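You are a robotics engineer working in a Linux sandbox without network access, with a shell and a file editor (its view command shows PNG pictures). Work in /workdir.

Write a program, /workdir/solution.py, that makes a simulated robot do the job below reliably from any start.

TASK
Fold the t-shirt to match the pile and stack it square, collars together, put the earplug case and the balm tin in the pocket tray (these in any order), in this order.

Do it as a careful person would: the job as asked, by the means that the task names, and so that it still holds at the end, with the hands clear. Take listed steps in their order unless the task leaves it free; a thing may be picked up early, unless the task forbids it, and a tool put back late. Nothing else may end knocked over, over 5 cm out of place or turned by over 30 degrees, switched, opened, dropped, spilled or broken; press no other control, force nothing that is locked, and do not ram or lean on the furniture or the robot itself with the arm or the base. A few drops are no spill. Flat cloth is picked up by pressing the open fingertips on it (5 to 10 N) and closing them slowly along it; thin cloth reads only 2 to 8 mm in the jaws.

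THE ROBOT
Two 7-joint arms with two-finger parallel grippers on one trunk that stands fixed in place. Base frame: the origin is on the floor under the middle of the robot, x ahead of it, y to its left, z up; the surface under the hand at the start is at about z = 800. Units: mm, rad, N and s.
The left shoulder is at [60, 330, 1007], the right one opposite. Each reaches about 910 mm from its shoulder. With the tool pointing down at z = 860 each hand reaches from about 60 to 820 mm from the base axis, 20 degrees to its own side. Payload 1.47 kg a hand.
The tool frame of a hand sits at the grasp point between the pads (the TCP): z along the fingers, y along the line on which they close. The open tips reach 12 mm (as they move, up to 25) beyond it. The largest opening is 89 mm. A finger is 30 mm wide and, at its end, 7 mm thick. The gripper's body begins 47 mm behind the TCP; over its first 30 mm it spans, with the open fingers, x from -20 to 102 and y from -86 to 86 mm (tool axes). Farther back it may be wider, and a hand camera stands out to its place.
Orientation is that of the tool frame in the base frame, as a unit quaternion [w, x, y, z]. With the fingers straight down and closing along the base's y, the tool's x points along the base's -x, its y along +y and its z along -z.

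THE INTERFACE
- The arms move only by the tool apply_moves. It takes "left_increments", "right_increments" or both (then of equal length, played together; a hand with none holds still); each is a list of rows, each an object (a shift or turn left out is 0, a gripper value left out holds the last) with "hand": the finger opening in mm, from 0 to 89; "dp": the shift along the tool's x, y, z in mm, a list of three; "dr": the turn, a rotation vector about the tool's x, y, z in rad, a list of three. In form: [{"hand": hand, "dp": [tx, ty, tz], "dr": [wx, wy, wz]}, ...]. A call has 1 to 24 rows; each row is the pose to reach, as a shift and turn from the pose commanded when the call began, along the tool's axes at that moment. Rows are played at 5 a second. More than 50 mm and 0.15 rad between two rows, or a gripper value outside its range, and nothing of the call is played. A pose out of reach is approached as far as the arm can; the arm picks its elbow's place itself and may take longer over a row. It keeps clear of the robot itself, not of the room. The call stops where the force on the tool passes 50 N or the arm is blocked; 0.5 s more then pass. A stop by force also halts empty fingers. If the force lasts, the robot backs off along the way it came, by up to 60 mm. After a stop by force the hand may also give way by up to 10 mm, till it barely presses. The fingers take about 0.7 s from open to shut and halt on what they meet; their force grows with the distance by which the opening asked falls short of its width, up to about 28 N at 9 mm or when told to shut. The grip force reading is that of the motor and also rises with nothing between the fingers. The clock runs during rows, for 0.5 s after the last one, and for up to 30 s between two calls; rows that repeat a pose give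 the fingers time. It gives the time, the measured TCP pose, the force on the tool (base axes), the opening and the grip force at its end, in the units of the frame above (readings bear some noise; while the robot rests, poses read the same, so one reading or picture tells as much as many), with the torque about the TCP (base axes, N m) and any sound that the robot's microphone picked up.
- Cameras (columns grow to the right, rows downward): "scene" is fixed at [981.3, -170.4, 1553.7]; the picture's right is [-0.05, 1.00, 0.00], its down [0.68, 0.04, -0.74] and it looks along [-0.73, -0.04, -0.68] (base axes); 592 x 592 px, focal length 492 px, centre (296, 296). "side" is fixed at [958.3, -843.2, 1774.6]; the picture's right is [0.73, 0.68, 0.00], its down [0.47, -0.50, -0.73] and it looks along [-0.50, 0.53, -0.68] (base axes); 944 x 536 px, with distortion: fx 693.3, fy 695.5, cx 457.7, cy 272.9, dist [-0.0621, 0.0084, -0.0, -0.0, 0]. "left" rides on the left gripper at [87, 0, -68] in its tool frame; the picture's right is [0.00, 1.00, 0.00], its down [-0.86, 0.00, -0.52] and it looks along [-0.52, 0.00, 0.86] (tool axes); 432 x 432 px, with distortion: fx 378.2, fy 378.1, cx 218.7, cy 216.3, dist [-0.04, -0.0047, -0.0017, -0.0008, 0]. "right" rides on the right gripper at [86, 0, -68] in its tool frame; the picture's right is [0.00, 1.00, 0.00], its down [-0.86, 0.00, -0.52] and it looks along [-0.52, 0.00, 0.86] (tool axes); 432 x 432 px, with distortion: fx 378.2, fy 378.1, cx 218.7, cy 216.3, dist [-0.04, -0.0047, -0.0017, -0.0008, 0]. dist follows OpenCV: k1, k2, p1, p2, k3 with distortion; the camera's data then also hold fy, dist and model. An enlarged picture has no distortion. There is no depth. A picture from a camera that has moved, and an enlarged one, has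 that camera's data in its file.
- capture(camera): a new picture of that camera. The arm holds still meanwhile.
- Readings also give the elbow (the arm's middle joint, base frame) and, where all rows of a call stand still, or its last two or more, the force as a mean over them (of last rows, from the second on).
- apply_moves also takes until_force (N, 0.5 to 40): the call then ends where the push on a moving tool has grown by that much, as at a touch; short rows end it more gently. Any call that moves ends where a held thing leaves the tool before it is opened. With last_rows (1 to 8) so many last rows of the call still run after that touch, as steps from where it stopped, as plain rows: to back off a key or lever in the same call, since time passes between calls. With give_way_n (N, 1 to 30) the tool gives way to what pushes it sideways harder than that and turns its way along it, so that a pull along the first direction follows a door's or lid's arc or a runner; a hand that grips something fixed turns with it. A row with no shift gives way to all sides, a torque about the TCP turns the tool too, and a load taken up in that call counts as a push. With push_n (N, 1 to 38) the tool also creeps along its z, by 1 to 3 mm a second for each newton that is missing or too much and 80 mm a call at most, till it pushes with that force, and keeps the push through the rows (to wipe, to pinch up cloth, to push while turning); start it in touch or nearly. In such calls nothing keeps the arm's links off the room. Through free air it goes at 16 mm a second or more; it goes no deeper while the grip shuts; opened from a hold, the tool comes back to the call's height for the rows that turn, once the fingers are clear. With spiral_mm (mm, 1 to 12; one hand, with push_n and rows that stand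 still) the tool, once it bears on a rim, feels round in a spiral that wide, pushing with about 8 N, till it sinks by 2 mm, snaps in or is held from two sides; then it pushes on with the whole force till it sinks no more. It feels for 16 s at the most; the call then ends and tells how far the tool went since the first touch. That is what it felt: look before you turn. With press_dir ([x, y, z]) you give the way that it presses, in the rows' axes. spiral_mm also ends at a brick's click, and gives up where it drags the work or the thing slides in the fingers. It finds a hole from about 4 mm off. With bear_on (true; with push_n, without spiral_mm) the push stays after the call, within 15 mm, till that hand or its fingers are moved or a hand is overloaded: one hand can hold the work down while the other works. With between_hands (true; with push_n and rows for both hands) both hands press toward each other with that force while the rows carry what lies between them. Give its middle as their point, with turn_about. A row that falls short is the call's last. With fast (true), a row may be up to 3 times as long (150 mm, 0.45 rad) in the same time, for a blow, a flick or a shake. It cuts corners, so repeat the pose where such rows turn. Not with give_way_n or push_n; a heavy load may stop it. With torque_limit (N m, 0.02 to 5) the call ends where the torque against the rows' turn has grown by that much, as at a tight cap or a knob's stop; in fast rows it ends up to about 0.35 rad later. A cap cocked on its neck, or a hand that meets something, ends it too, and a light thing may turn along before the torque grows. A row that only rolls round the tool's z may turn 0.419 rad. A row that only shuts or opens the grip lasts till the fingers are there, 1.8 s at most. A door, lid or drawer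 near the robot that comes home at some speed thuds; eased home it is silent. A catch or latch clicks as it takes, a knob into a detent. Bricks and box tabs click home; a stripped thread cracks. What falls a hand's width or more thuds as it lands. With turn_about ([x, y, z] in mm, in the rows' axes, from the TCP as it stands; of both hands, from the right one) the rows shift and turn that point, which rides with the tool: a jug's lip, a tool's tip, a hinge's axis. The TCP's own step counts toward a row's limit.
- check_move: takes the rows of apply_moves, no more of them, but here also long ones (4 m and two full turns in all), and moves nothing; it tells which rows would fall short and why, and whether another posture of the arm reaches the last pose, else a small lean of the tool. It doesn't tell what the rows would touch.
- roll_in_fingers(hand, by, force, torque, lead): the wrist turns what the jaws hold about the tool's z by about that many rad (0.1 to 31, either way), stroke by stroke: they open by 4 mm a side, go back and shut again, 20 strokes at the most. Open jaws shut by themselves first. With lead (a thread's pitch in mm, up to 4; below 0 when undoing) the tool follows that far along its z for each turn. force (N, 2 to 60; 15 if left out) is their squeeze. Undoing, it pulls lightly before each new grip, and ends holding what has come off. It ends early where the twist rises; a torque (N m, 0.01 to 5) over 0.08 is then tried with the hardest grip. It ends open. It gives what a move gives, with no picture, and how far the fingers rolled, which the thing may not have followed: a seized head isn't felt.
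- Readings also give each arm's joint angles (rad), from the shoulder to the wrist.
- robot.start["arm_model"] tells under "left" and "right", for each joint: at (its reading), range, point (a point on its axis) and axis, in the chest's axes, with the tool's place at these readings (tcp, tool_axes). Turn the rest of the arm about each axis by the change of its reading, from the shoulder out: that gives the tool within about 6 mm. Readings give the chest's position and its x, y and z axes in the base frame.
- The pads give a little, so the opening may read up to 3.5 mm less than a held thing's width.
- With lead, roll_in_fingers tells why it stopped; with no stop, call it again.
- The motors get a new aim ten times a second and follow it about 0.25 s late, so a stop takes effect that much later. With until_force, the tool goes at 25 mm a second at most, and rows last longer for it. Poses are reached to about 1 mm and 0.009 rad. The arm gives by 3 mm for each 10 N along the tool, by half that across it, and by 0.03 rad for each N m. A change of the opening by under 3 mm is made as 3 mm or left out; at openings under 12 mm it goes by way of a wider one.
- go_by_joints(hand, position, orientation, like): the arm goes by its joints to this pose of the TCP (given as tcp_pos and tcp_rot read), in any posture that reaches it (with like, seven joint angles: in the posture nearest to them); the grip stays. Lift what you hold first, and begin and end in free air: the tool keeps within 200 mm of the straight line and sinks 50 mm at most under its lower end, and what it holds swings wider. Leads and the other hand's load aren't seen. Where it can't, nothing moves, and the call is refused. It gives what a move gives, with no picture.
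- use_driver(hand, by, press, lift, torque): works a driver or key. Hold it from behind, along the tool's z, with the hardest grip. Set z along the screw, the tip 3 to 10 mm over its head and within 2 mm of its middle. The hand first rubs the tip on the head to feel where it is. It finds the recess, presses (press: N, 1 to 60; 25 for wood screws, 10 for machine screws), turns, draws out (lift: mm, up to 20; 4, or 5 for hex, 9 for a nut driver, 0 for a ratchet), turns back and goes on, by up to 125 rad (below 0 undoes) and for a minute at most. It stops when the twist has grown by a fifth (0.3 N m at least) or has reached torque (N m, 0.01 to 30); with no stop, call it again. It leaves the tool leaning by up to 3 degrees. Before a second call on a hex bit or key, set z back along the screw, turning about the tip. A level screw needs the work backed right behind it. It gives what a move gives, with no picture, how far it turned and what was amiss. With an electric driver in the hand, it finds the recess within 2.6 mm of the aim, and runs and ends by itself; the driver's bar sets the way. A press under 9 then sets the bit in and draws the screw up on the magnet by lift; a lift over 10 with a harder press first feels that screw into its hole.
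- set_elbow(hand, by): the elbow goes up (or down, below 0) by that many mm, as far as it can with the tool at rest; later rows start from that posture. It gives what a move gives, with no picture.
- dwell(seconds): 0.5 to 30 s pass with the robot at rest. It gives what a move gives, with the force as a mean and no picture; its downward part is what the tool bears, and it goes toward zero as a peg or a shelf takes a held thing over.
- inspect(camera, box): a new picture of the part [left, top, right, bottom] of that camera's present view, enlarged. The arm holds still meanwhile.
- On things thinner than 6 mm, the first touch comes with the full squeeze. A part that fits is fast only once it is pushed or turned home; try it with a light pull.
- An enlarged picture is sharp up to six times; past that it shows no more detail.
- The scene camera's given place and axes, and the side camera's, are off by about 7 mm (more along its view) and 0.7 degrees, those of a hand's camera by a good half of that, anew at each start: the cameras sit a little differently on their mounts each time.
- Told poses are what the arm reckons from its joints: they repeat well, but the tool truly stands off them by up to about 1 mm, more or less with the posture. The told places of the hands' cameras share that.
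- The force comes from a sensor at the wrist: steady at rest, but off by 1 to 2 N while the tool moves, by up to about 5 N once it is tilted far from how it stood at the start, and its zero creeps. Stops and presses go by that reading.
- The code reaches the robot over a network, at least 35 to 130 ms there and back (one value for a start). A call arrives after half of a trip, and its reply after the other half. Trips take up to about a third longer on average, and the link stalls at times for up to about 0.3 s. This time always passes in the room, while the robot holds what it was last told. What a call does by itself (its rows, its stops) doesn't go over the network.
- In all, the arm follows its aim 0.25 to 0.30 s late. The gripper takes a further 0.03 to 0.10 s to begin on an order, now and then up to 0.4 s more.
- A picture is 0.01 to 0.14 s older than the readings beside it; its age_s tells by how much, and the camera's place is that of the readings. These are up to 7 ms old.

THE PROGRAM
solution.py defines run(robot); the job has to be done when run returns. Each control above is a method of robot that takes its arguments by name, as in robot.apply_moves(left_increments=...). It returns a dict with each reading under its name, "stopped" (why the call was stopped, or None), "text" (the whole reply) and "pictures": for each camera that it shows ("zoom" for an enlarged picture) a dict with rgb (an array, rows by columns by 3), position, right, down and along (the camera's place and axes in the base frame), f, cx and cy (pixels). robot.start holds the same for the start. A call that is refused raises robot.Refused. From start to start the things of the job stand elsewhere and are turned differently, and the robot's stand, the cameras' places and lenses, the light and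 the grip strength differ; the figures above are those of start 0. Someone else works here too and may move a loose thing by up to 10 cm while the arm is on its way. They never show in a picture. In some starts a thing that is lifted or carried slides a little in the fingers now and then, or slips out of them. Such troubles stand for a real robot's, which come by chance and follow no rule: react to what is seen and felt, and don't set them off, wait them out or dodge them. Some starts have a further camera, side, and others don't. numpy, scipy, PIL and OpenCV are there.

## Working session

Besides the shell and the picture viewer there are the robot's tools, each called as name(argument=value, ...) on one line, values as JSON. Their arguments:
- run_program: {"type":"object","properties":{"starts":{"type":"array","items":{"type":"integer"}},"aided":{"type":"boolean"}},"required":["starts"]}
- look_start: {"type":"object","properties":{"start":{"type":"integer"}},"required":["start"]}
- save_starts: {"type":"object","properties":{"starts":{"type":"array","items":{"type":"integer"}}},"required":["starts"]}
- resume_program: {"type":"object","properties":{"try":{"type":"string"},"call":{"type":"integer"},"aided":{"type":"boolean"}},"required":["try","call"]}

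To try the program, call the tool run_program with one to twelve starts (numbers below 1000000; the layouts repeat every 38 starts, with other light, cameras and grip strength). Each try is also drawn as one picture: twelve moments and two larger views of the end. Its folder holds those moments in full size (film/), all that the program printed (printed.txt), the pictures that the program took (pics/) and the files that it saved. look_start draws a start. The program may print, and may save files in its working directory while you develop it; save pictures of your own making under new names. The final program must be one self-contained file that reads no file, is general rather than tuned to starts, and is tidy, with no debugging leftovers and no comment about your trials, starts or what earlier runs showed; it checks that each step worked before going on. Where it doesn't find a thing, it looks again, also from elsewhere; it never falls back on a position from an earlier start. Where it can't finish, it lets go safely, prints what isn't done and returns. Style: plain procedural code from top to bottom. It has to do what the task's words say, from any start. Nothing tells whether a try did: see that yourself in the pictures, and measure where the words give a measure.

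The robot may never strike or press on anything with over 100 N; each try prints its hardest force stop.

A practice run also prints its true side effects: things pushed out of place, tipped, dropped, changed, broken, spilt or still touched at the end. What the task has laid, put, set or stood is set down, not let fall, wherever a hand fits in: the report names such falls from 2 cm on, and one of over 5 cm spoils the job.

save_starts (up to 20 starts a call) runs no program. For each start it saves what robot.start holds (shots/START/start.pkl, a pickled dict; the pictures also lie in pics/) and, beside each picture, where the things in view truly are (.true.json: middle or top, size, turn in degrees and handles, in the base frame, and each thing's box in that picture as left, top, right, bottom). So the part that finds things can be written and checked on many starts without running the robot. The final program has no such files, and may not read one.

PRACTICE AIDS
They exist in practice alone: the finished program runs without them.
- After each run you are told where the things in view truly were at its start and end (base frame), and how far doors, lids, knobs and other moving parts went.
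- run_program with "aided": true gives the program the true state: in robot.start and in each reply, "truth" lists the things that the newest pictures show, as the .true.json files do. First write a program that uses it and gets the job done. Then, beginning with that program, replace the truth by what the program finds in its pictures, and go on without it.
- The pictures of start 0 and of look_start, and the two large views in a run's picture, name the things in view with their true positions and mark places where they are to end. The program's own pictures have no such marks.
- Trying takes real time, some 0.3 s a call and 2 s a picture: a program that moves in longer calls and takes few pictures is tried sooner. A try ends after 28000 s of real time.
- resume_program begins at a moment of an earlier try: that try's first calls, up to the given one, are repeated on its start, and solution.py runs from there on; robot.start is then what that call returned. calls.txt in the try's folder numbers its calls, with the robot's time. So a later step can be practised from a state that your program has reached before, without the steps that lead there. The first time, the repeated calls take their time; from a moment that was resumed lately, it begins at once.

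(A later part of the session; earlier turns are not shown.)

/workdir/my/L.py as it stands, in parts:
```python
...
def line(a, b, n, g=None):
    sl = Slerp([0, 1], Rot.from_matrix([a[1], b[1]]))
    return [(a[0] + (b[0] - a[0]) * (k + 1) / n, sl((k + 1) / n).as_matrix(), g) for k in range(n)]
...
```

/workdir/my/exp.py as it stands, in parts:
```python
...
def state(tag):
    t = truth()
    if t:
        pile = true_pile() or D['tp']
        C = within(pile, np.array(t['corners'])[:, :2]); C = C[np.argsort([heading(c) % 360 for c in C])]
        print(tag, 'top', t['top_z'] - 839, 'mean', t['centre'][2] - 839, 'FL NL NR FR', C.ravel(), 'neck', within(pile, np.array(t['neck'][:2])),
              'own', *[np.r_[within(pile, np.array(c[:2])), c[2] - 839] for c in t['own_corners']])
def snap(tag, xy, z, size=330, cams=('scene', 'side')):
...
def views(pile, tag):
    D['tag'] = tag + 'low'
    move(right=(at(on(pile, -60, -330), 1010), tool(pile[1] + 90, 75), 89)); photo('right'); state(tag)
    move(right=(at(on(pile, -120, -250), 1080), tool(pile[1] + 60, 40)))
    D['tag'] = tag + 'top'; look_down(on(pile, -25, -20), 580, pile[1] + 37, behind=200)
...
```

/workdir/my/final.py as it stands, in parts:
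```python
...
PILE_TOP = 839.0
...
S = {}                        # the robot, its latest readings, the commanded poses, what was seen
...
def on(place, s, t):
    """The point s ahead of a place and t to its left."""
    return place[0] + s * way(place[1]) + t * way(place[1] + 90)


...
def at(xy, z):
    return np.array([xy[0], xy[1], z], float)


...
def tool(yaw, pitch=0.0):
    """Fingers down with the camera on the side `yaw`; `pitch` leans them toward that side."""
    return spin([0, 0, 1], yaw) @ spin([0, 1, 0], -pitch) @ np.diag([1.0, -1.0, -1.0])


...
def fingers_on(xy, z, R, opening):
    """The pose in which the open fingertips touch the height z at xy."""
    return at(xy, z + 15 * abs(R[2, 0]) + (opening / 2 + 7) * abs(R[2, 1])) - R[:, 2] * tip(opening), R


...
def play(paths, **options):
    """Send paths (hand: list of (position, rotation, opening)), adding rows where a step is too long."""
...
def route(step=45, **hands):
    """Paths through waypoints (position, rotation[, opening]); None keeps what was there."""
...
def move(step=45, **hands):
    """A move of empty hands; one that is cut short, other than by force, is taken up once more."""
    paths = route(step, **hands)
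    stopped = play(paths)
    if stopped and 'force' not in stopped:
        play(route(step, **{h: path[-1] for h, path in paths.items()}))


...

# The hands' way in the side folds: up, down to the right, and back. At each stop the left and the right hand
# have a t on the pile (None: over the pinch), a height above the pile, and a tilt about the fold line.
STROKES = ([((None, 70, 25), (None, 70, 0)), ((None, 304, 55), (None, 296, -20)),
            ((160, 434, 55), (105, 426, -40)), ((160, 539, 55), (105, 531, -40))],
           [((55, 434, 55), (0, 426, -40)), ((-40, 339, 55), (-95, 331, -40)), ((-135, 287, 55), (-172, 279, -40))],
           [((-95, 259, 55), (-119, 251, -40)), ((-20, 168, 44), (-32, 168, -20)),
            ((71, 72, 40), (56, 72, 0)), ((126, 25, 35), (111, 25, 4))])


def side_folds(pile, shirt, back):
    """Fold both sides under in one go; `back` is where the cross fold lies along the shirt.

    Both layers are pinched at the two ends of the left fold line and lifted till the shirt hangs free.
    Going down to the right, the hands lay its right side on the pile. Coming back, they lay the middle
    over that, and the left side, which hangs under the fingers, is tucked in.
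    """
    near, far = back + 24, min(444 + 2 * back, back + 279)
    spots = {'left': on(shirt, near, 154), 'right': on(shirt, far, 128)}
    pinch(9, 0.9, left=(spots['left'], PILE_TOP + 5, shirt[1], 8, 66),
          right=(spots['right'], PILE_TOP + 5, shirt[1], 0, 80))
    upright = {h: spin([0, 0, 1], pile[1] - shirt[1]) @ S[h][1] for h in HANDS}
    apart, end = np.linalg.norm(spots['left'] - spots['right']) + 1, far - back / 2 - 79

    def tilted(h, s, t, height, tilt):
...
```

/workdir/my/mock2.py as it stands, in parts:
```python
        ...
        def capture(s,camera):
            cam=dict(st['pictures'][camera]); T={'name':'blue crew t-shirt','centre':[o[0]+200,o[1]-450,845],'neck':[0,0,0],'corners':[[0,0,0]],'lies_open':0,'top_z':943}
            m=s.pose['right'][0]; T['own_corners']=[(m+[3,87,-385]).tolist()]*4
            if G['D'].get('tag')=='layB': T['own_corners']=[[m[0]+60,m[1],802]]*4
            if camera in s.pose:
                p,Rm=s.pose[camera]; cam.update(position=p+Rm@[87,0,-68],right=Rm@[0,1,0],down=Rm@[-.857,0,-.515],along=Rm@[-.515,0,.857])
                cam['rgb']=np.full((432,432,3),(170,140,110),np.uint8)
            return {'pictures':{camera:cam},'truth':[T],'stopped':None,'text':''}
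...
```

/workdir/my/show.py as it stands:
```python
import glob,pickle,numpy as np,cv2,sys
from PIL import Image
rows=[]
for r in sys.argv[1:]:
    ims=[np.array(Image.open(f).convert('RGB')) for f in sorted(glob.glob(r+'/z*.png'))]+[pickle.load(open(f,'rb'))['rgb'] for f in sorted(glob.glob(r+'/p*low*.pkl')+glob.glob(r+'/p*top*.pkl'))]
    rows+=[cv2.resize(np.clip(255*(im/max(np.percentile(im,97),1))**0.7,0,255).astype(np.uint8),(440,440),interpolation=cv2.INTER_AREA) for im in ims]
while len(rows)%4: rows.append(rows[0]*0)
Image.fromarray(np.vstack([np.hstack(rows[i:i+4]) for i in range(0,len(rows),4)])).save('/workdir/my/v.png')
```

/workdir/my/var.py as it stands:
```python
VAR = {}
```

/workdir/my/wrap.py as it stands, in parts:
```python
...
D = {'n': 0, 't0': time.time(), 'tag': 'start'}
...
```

resume_program(try="023_start228", call=81, aided=true)

```text
start 228: the program ran to its end; ended at 217 s after 26 calls; force stops 0; side effects: crew pile was pushed out of place; picture: runs/025_start228/film.png
truly, at the start (base frame, mm): blue crew t-shirt middle [480.0, -499.0, 845.0], its own corners (two of the hem, then the upper outer ends) [[373.0, -510.0, 808.0], [492.0, -492.0, 801.0], [379.0, -567.0, 801.0], [406.0, -442.0, 801.0]], the middle of its top edge [609.0, -528.0, 803.0], 11% lying open; earplug case middle [461.0, 128.0, 810.0], turned -61.0 degrees; pocket tray top [355.0, 95.0, 804.0], turned -97.0 degrees; balm tin middle [456.0, 17.0, 810.0], turned -90.0 degrees; pocket tray middle [355.0, 95.0, 812.0], turned -97.0 degrees; drill driver chuck middle [737.0, -40.0, 1007.0], turned to -0.0 degrees (shut 0.0, open 360.0)
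truly, at the end (base frame, mm): blue crew t-shirt middle [521.0, -306.0, 853.0], its own corners (two of the hem, then the upper outer ends) [[643.0, -295.0, 841.0], [672.0, -324.0, 840.0], [581.0, -246.0, 840.0], [569.0, -339.0, 860.0]], the middle of its top edge [701.0, -308.0, 841.0], 27% lying open; earplug case middle [461.0, 128.0, 810.0], turned -61.0 degrees; pocket tray top [355.0, 95.0, 804.0], turned -97.0 degrees; balm tin middle [456.0, 17.0, 810.0], turned -90.0 degrees; pocket tray middle [355.0, 95.0, 812.0], turned -97.0 degrees; drill driver chuck middle [737.0, -40.0, 1007.0], turned to -0.0 degrees (shut 0.0, open 360.0)
truly, parts that move: drill driver chuck turns from 0 (shut) to 360 (open) degrees: -0 at the start, -0 to -0 on the way, -0 at the end; drill driver direction switch slides from 0 (shut) to 8 (open) mm: 0 at the start, 0 to 0 on the way, 0 at the end; drill driver battery release button slides from 0 (shut) to 4 (open) mm: -0 at the start, -0 to -0 on the way, -0 at the end; arbor press ram slides from 0 (shut) to 40 (open) mm: -0 at the start, -0 to -0 on the way, -0 at the end; fluted dowel slides from 0 (shut) to 25 (open) mm: 0 at the start, 0 to 0 on the way, 0 at the end
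lift top 551.0 mean 368.0 FL NL NR FR [ 163.  105.  185.  145. -158.  196. -140.   80.] neck [170. 125.] own [125. 154. 440.] [141. 153. 179.] [44. 84. 66.] [ 51. 182. 366.]
lay top 299.0 mean 133.0 FL NL NR FR [-150.  -39. -155. -165.  157. -194.  140.  -15.] neck [ 165. -169.] own [ 122. -125.  170.] [140. -15.   2.] [51. 64.  2.] [  43. -119.   96.]
fold top 48.0 mean 14.0 FL NL NR FR [ 152.  141. -173.  130. -163. -110.  168. -114.] neck [169.  -1.] own [112.  14.   2.] [140. -16.   1.] [51. 65.  1.] [ 36. -27.  21.]
a top 48.0 mean 14.0 FL NL NR FR [ 152.  141. -173.  130. -163. -110.  168. -114.] neck [169.  -1.] own [112.  14.   2.] [140. -16.   1.] [51. 65.  1.] [ 36. -27.  21.]
```

```bash
cd /workdir; python3 my/show.py runs/025*
```

```text
(no output)
```

View /workdir/my/v.png

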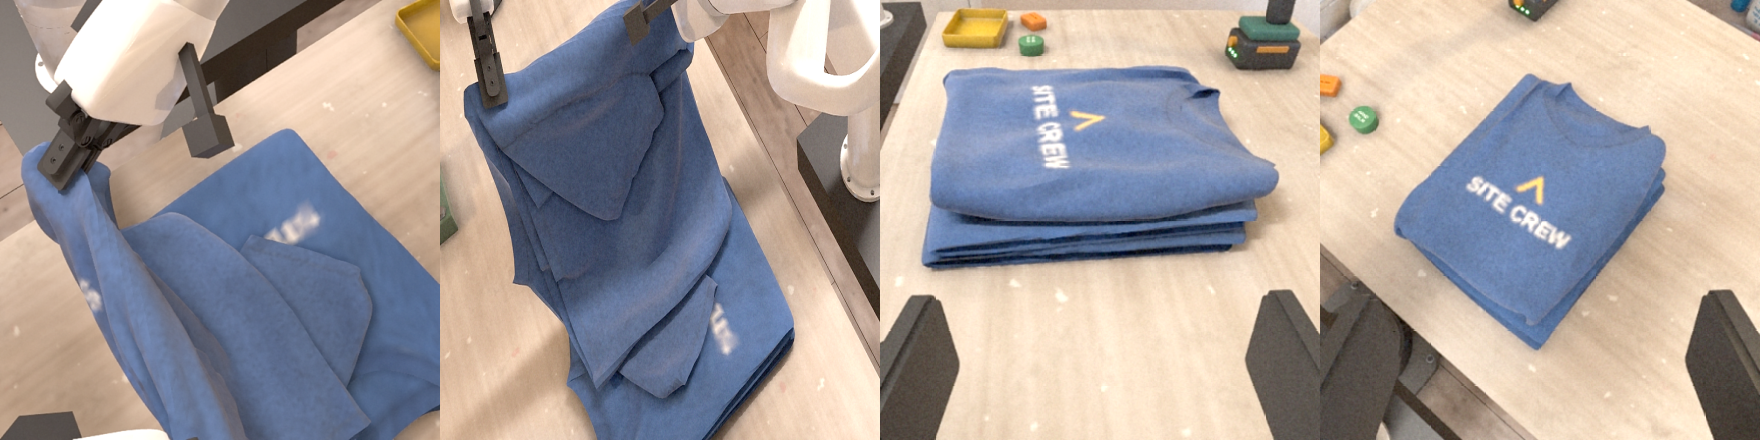

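```bash
cd /workdir; cat > my/x.py <<'E'
SRC = '023_start228'
STROKES = ([((None, 70, 25), (None, 70, 0)), ((None, 304, 55), (None, 296, -20)),
            ((195, 434, 55), (140, 426, -40)), ((195, 520, 55), (140, 512, -40))],
           [((135, 440, 55), (80, 432, -40)), ((55, 384, 55), (0, 376, -40)), ((-105, 327, 55), (-160, 319, -40)), ((-160, 287, 55), (-215, 279, -40))],
           [((-105, 259, 55), (-135, 251, -40)), ((-25, 168, 44), (-35, 168, -20)),
            ((71, 72, 40), (56, 72, 0)), ((126, 25, 35), (111, 25, 4))])
def peek(tag):
    D['truth'] = S['robot'].capture(camera='scene').get('truth'); state(tag)
def pats(pile, spots):
    for s, t in spots:
        p, R = fingers_on(on(pile, s, t), PILE_TOP, tool(pile[1] + 90), 89)
        move(right=[(p + [0, 0, 75], R, 89)])
        play(route(8, right=(p, R)), until_force=8); move(right=(p + [0, 0, 75], None)); peek('pat %d %d' % (s, t))
def experiment(pile, shirt, back):
    global carry
    _c = carry; n = [0]
    def carry(*a, **k):
        _c(*a, **k)
        if len(a) == 2 and a[1] is True:
            n[0] += 1
            if n[0] == 1: peek('lift')
            if n[0] == 2: snap('lay', on(pile, -40, -80), 900, 220)
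    side_folds(pile, shirt, back); state('fold'); views(pile, 'a')
    move(right=(at(on(pile, -120, -110), 1020), tool(pile[1] + 90), 89))
    pats(pile, [(-120, -115), (-120, -75), (40, -110)])
E
cat my/final.py my/wrap.py my/var.py my/exp.py my/x.py > solution.py
```

```text
(no output)
```

resume_program(try="023_start228", call=81, aided=true)

```text
start 228: the program ran to its end; ended at 238 s after 40 calls; force stops 0; side effects: crew pile was pushed out of place; picture: runs/026_start228/film.png
truly, at the start (base frame, mm): blue crew t-shirt middle [480.0, -499.0, 845.0], its own corners (two of the hem, then the upper outer ends) [[373.0, -510.0, 808.0], [492.0, -492.0, 801.0], [379.0, -567.0, 801.0], [406.0, -442.0, 801.0]], the middle of its top edge [609.0, -528.0, 803.0], 11% lying open; earplug case middle [461.0, 128.0, 810.0], turned -61.0 degrees; pocket tray top [355.0, 95.0, 804.0], turned -97.0 degrees; balm tin middle [456.0, 17.0, 810.0], turned -90.0 degrees; pocket tray middle [355.0, 95.0, 812.0], turned -97.0 degrees; drill driver chuck middle [737.0, -40.0, 1007.0], turned to -0.0 degrees (shut 0.0, open 360.0)
truly, at the end (base frame, mm): blue crew t-shirt middle [522.0, -310.0, 851.0], its own corners (two of the hem, then the upper outer ends) [[643.0, -292.0, 840.0], [679.0, -350.0, 841.0], [587.0, -243.0, 840.0], [568.0, -310.0, 859.0]], the middle of its top edge [702.0, -307.0, 841.0], 28% lying open; earplug case middle [461.0, 128.0, 810.0], turned -61.0 degrees; pocket tray top [355.0, 95.0, 804.0], turned -97.0 degrees; balm tin middle [456.0, 17.0, 810.0], turned -90.0 degrees; folded crew t-shirt middle [532.0, -313.0, 829.0], turned -88.0 degrees; folded crew t-shirt middle [538.0, -320.0, 809.0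], turned -91.0 degrees; pocket tray middle [355.0, 95.0, 812.0], turned -97.0 degrees; drill driver chuck middle [737.0, -40.0, 1007.0], turned to -0.0 degrees (shut 0.0, open 360.0); drill driver battery release button middle [806.0, -40.0, 838.0], slid to -0.0 (shut 0.0, open 4.0)
truly, parts that move: drill driver chuck turns from 0 (shut) to 360 (open) degrees: -0 at the start, -0 to -0 on the way, -0 at the end; drill driver direction switch slides from 0 (shut) to 8 (open) mm: 0 at the start, 0 to 0 on the way, 0 at the end; drill driver battery release button slides from 0 (shut) to 4 (open) mm: -0 at the start, -0 to -0 on the way, -0 at the end; arbor press ram slides from 0 (shut) to 40 (open) mm: -0 at the start, -0 to -0 on the way, -0 at the end; fluted dowel slides from 0 (shut) to 25 (open) mm: 0 at the start, 0 to 0 on the way, 0 at the end
lift top 531.0 mean 348.0 FL NL NR FR [ 158.  132.  179.  178. -158.  231. -148.  116.] neck [166. 156.] own [122. 184. 418.] [139. 179. 158.] [ 32. 114.  45.] [ 51. 216. 346.]
lay top 300.0 mean 134.0 FL NL NR FR [-143.  -24. -163. -177.  168. -232.  146.  -40.] neck [ 166. -201.] own [ 123. -161.  172.] [146. -40.   2.] [56. 67.  1.] [  48. -150.   98.]
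fold top 38.0 mean 13.0 FL NL NR FR [ 151.  141. -172.  133. -168. -117.  159. -133.] neck [171.   1.] own [112.  17.   1.] [147. -41.   2.] [58. 68.  1.] [36.  3. 19.]
a top 38.0 mean 13.0 FL NL NR FR [ 151.  141. -172.  133. -168. -117.  159. -133.] neck [171.   1.] own [112.  17.   1.] [147. -41.   2.] [58. 68.  1.] [36.  3. 19.]
pat -120 -115 top 35.0 mean 12.0 FL NL NR FR [ 151.  141. -172.  133. -164. -122.  158. -134.] neck [170.   0.] own [112.  17.   1.] [146. -42.   1.] [57. 68.  1.] [36.  2. 19.]
pat -120 -75 top 35.0 mean 12.0 FL NL NR FR [ 151.  141. -172.  133. -165. -121.  158. -135.] neck [170.   0.] own [112.  16.   1.] [146. -42.   1.] [57. 68.  1.] [36.  2. 20.]
pat 40 -110 top 35.0 mean 12.0 FL NL NR FR [ 151.  141. -172.  133. -164. -122.  157. -136.] neck [170.   0.] own [112.  17.   1.] [146. -42.   2.] [57. 68.  1.] [36.  2. 20.]
```

```bash
cd /workdir; python3 my/show.py runs/026*
```

```text
(no output)
```

View /workdir/my/v.png

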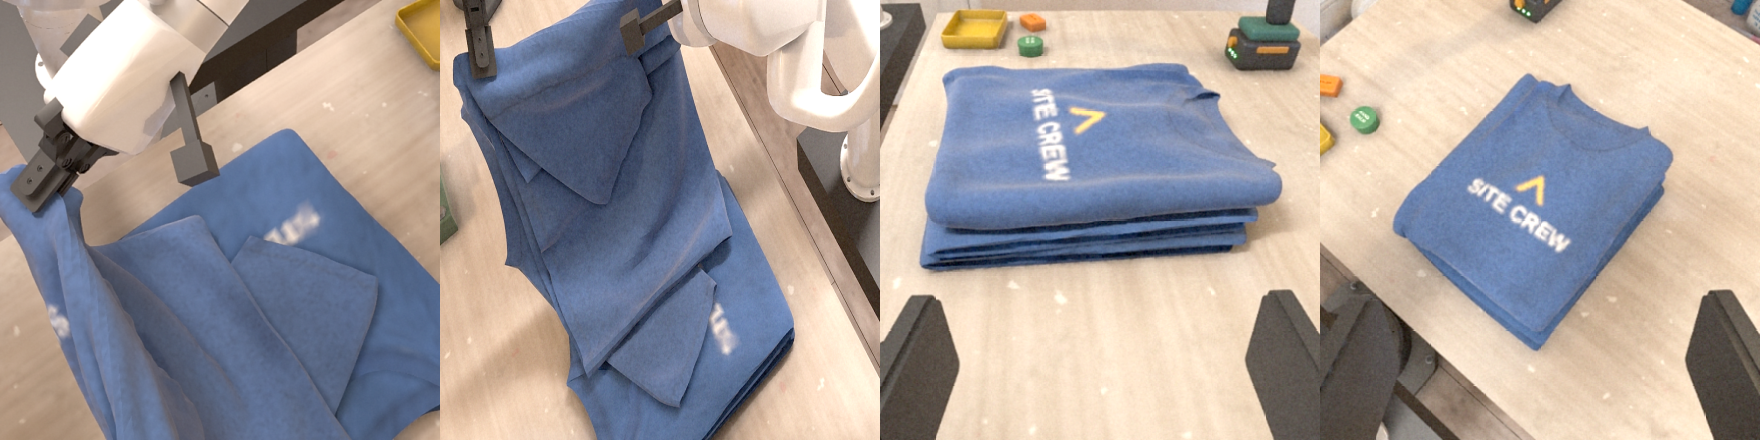

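```bash
cd /workdir; python3 - <<'E'
src=open('my/final.py').read()
a=src.index("# The hands' way in the side folds")
b=src.index("def side_folds")
new='''# The hands' way in the side folds: up, down to the right, and back. At each stop the left and the right hand
# have a t on the pile (None: over the pinch), a height above the pile, and a tilt about the fold line.
STROKES = ([((None, 70, 25), (None, 70, 0)), ((None, 304, 55), (None, 296, -20)),
            ((195, 434, 55), (140, 426, -40)), ((195, 520, 55), (140, 512, -40))],
           [((135, 440, 55), (80, 432, -40)), ((55, 384, 55), (0, 376, -40)),
            ((-112, 332, 55), (-162, 320, -40)), ((-160, 287, 55), (-212, 279, -40))],
           [((-105, 259, 55), (-135, 251, -40)), ((-25, 168, 44), (-35, 168, -20)),
            ((73, 72, 40), (56, 72, 0)), ((129, 25, 35), (111, 25, 4))])


'''
src=src[:a]+new+src[b:]
old='''    Going down to the right, the hands lay its right side on the pile. Coming back, they lay the middle
    over that, and the left side, which hangs under the fingers, is tucked in.
'''
assert old in src
src=src.replace(old,'''    Going down to the right at a shallow slope, the hands trail its right side flat over the pile. Coming
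    back, they lay the middle over that, and the left side, which hangs under the fingers, is tucked in.
''')
open('my/final.py','w').write(src)
E
cat my/final.py my/wrap.py my/var.py > /tmp/dev.py; python3 my/mock2.py /tmp/dev.py 0 2 8 10 11 13 14 18 27 37 40 2>&1 | grep -v '^All' | cut -c1-170; cp /tmp/dev.py solution.py
```

```text
0 (737, -40) t=271 ['[5 215.0] PRINT shove [ 11. 210.] -0', '[5 230.2] PRINT shove [0. 0.] -0', '[6 271.2] PRINT All done.']  
2 (687, -40) t=272 ['[5 214.8] PRINT shove [ 38. 217.] -14', '[5 230.4] PRINT shove [0. 0.] 0', '[6 271.8] PRINT All done.'] 
   ('jfold', 'arms') 30 j7-fore2 at [ 349. -243.  920.] [ 589. -232.  914.] q [-0.5, 0.4, 0.8, 1.8, -0.3, 1.1, 0.2] 
   ('home', 'drill right') 26 at [ 543. -119.  907.]  
8 (837, -190) t=273 ['[5 214.0] PRINT shove [-36. 247.] -0', '[5 229.6] PRINT shove [ 0. -0.] 3', '[5 273.0] PRINT All done.']  
10 (737, -190) t=284 ['[5 226.0] PRINT shove [-15. 259.] -0', '[5 242.0] PRINT shove [0. 0.] -0', '[6 283.8] PRINT All done.'] 
   ('jfold', 'drill right') 40 at [ 599. -259.  907.]  
11 (787, -190) t=280 ['[5 222.6] PRINT shove [-19. 254.] -0', '[5 238.4] PRINT shove [0. 0.] -0', '[6 280.2] PRINT All done.'] 
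   ('jfold', 'arms') 32 j7-fore2 at [ 340. -282.  920.] [ 580. -308.  914.] q [-0.7, 0.3, 0.8, 1.9, -0.3, 1.0, 0.2]  
13 (837, -190) t=272 ['[5 214.2] PRINT shove [-50. 250.] -0', '[5 230.2] PRINT shove [0. 0.] -0', '[6 272.4] PRINT All done.']  
14 (737, 10) t=270 ['[5 214.2] PRINT shove [  6. 197.] -0', '[5 229.4] PRINT shove [ 0. -0.] -0', '[5 269.6] PRINT All done.']  
18 (787, -190) t=280 ['[5 222.8] PRINT shove [-25. 249.] 0', '[5 238.4] PRINT shove [0. 0.] 0', '[5 279.8] PRINT All done.'] 
   ('jfold', 'arms') 32 j7-fore2 at [ 340. -282.  920.] [ 580. -308.  914.] q [-0.7, 0.3, 0.8, 1.9, -0.3, 1.0, 0.2]  
27 (687, 10) t=270 ['[5 214.8] PRINT shove [ 27. 199.] 0', '[5 230.0] PRINT shove [0. 0.] -0', '[5 270.4] PRINT All done.'] 
   ('jfold', 'arms') 34 j7-fore2 at [ 349. -228.  920.] [ 589. -217.  914.] q [-0.5, 0.4, 0.8, 1.8, -0.3, 1.1, 0.3] 
   ('home', 'drill right') 34 at [578. -99. 817.]  
37 (787, -190) t=284 ['[5 222.6] PRINT shove [-33. 250.] 3', '[5 238.2] PRINT shove [0. 0.] 12', '[5 283.6] PRINT All done.'] 
   ('jfold', 'arms') 32 j7-fore2 at [ 340. -282.  920.] [ 580. -308.  914.] q [-0.7, 0.3, 0.8, 1.9, -0.3, 1.0, 0.2]  
40 (687, -40) t=270 ['[5 214.0] PRINT shove [ 20. 199.] 0', '[5 229.0] PRINT shove [0. 0.] 0', '[6 270.2] PRINT All done.'] 
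   ('jfold', 'arms') 30 j7-fore2 at [ 349. -243.  920.] [ 589. -232.  914.] q [-0.5, 0.4, 0.8, 1.8, -0.3, 1.1, 0.2] 
   ('home', 'drill right') 26 at [ 543. -119.  907.]  
```

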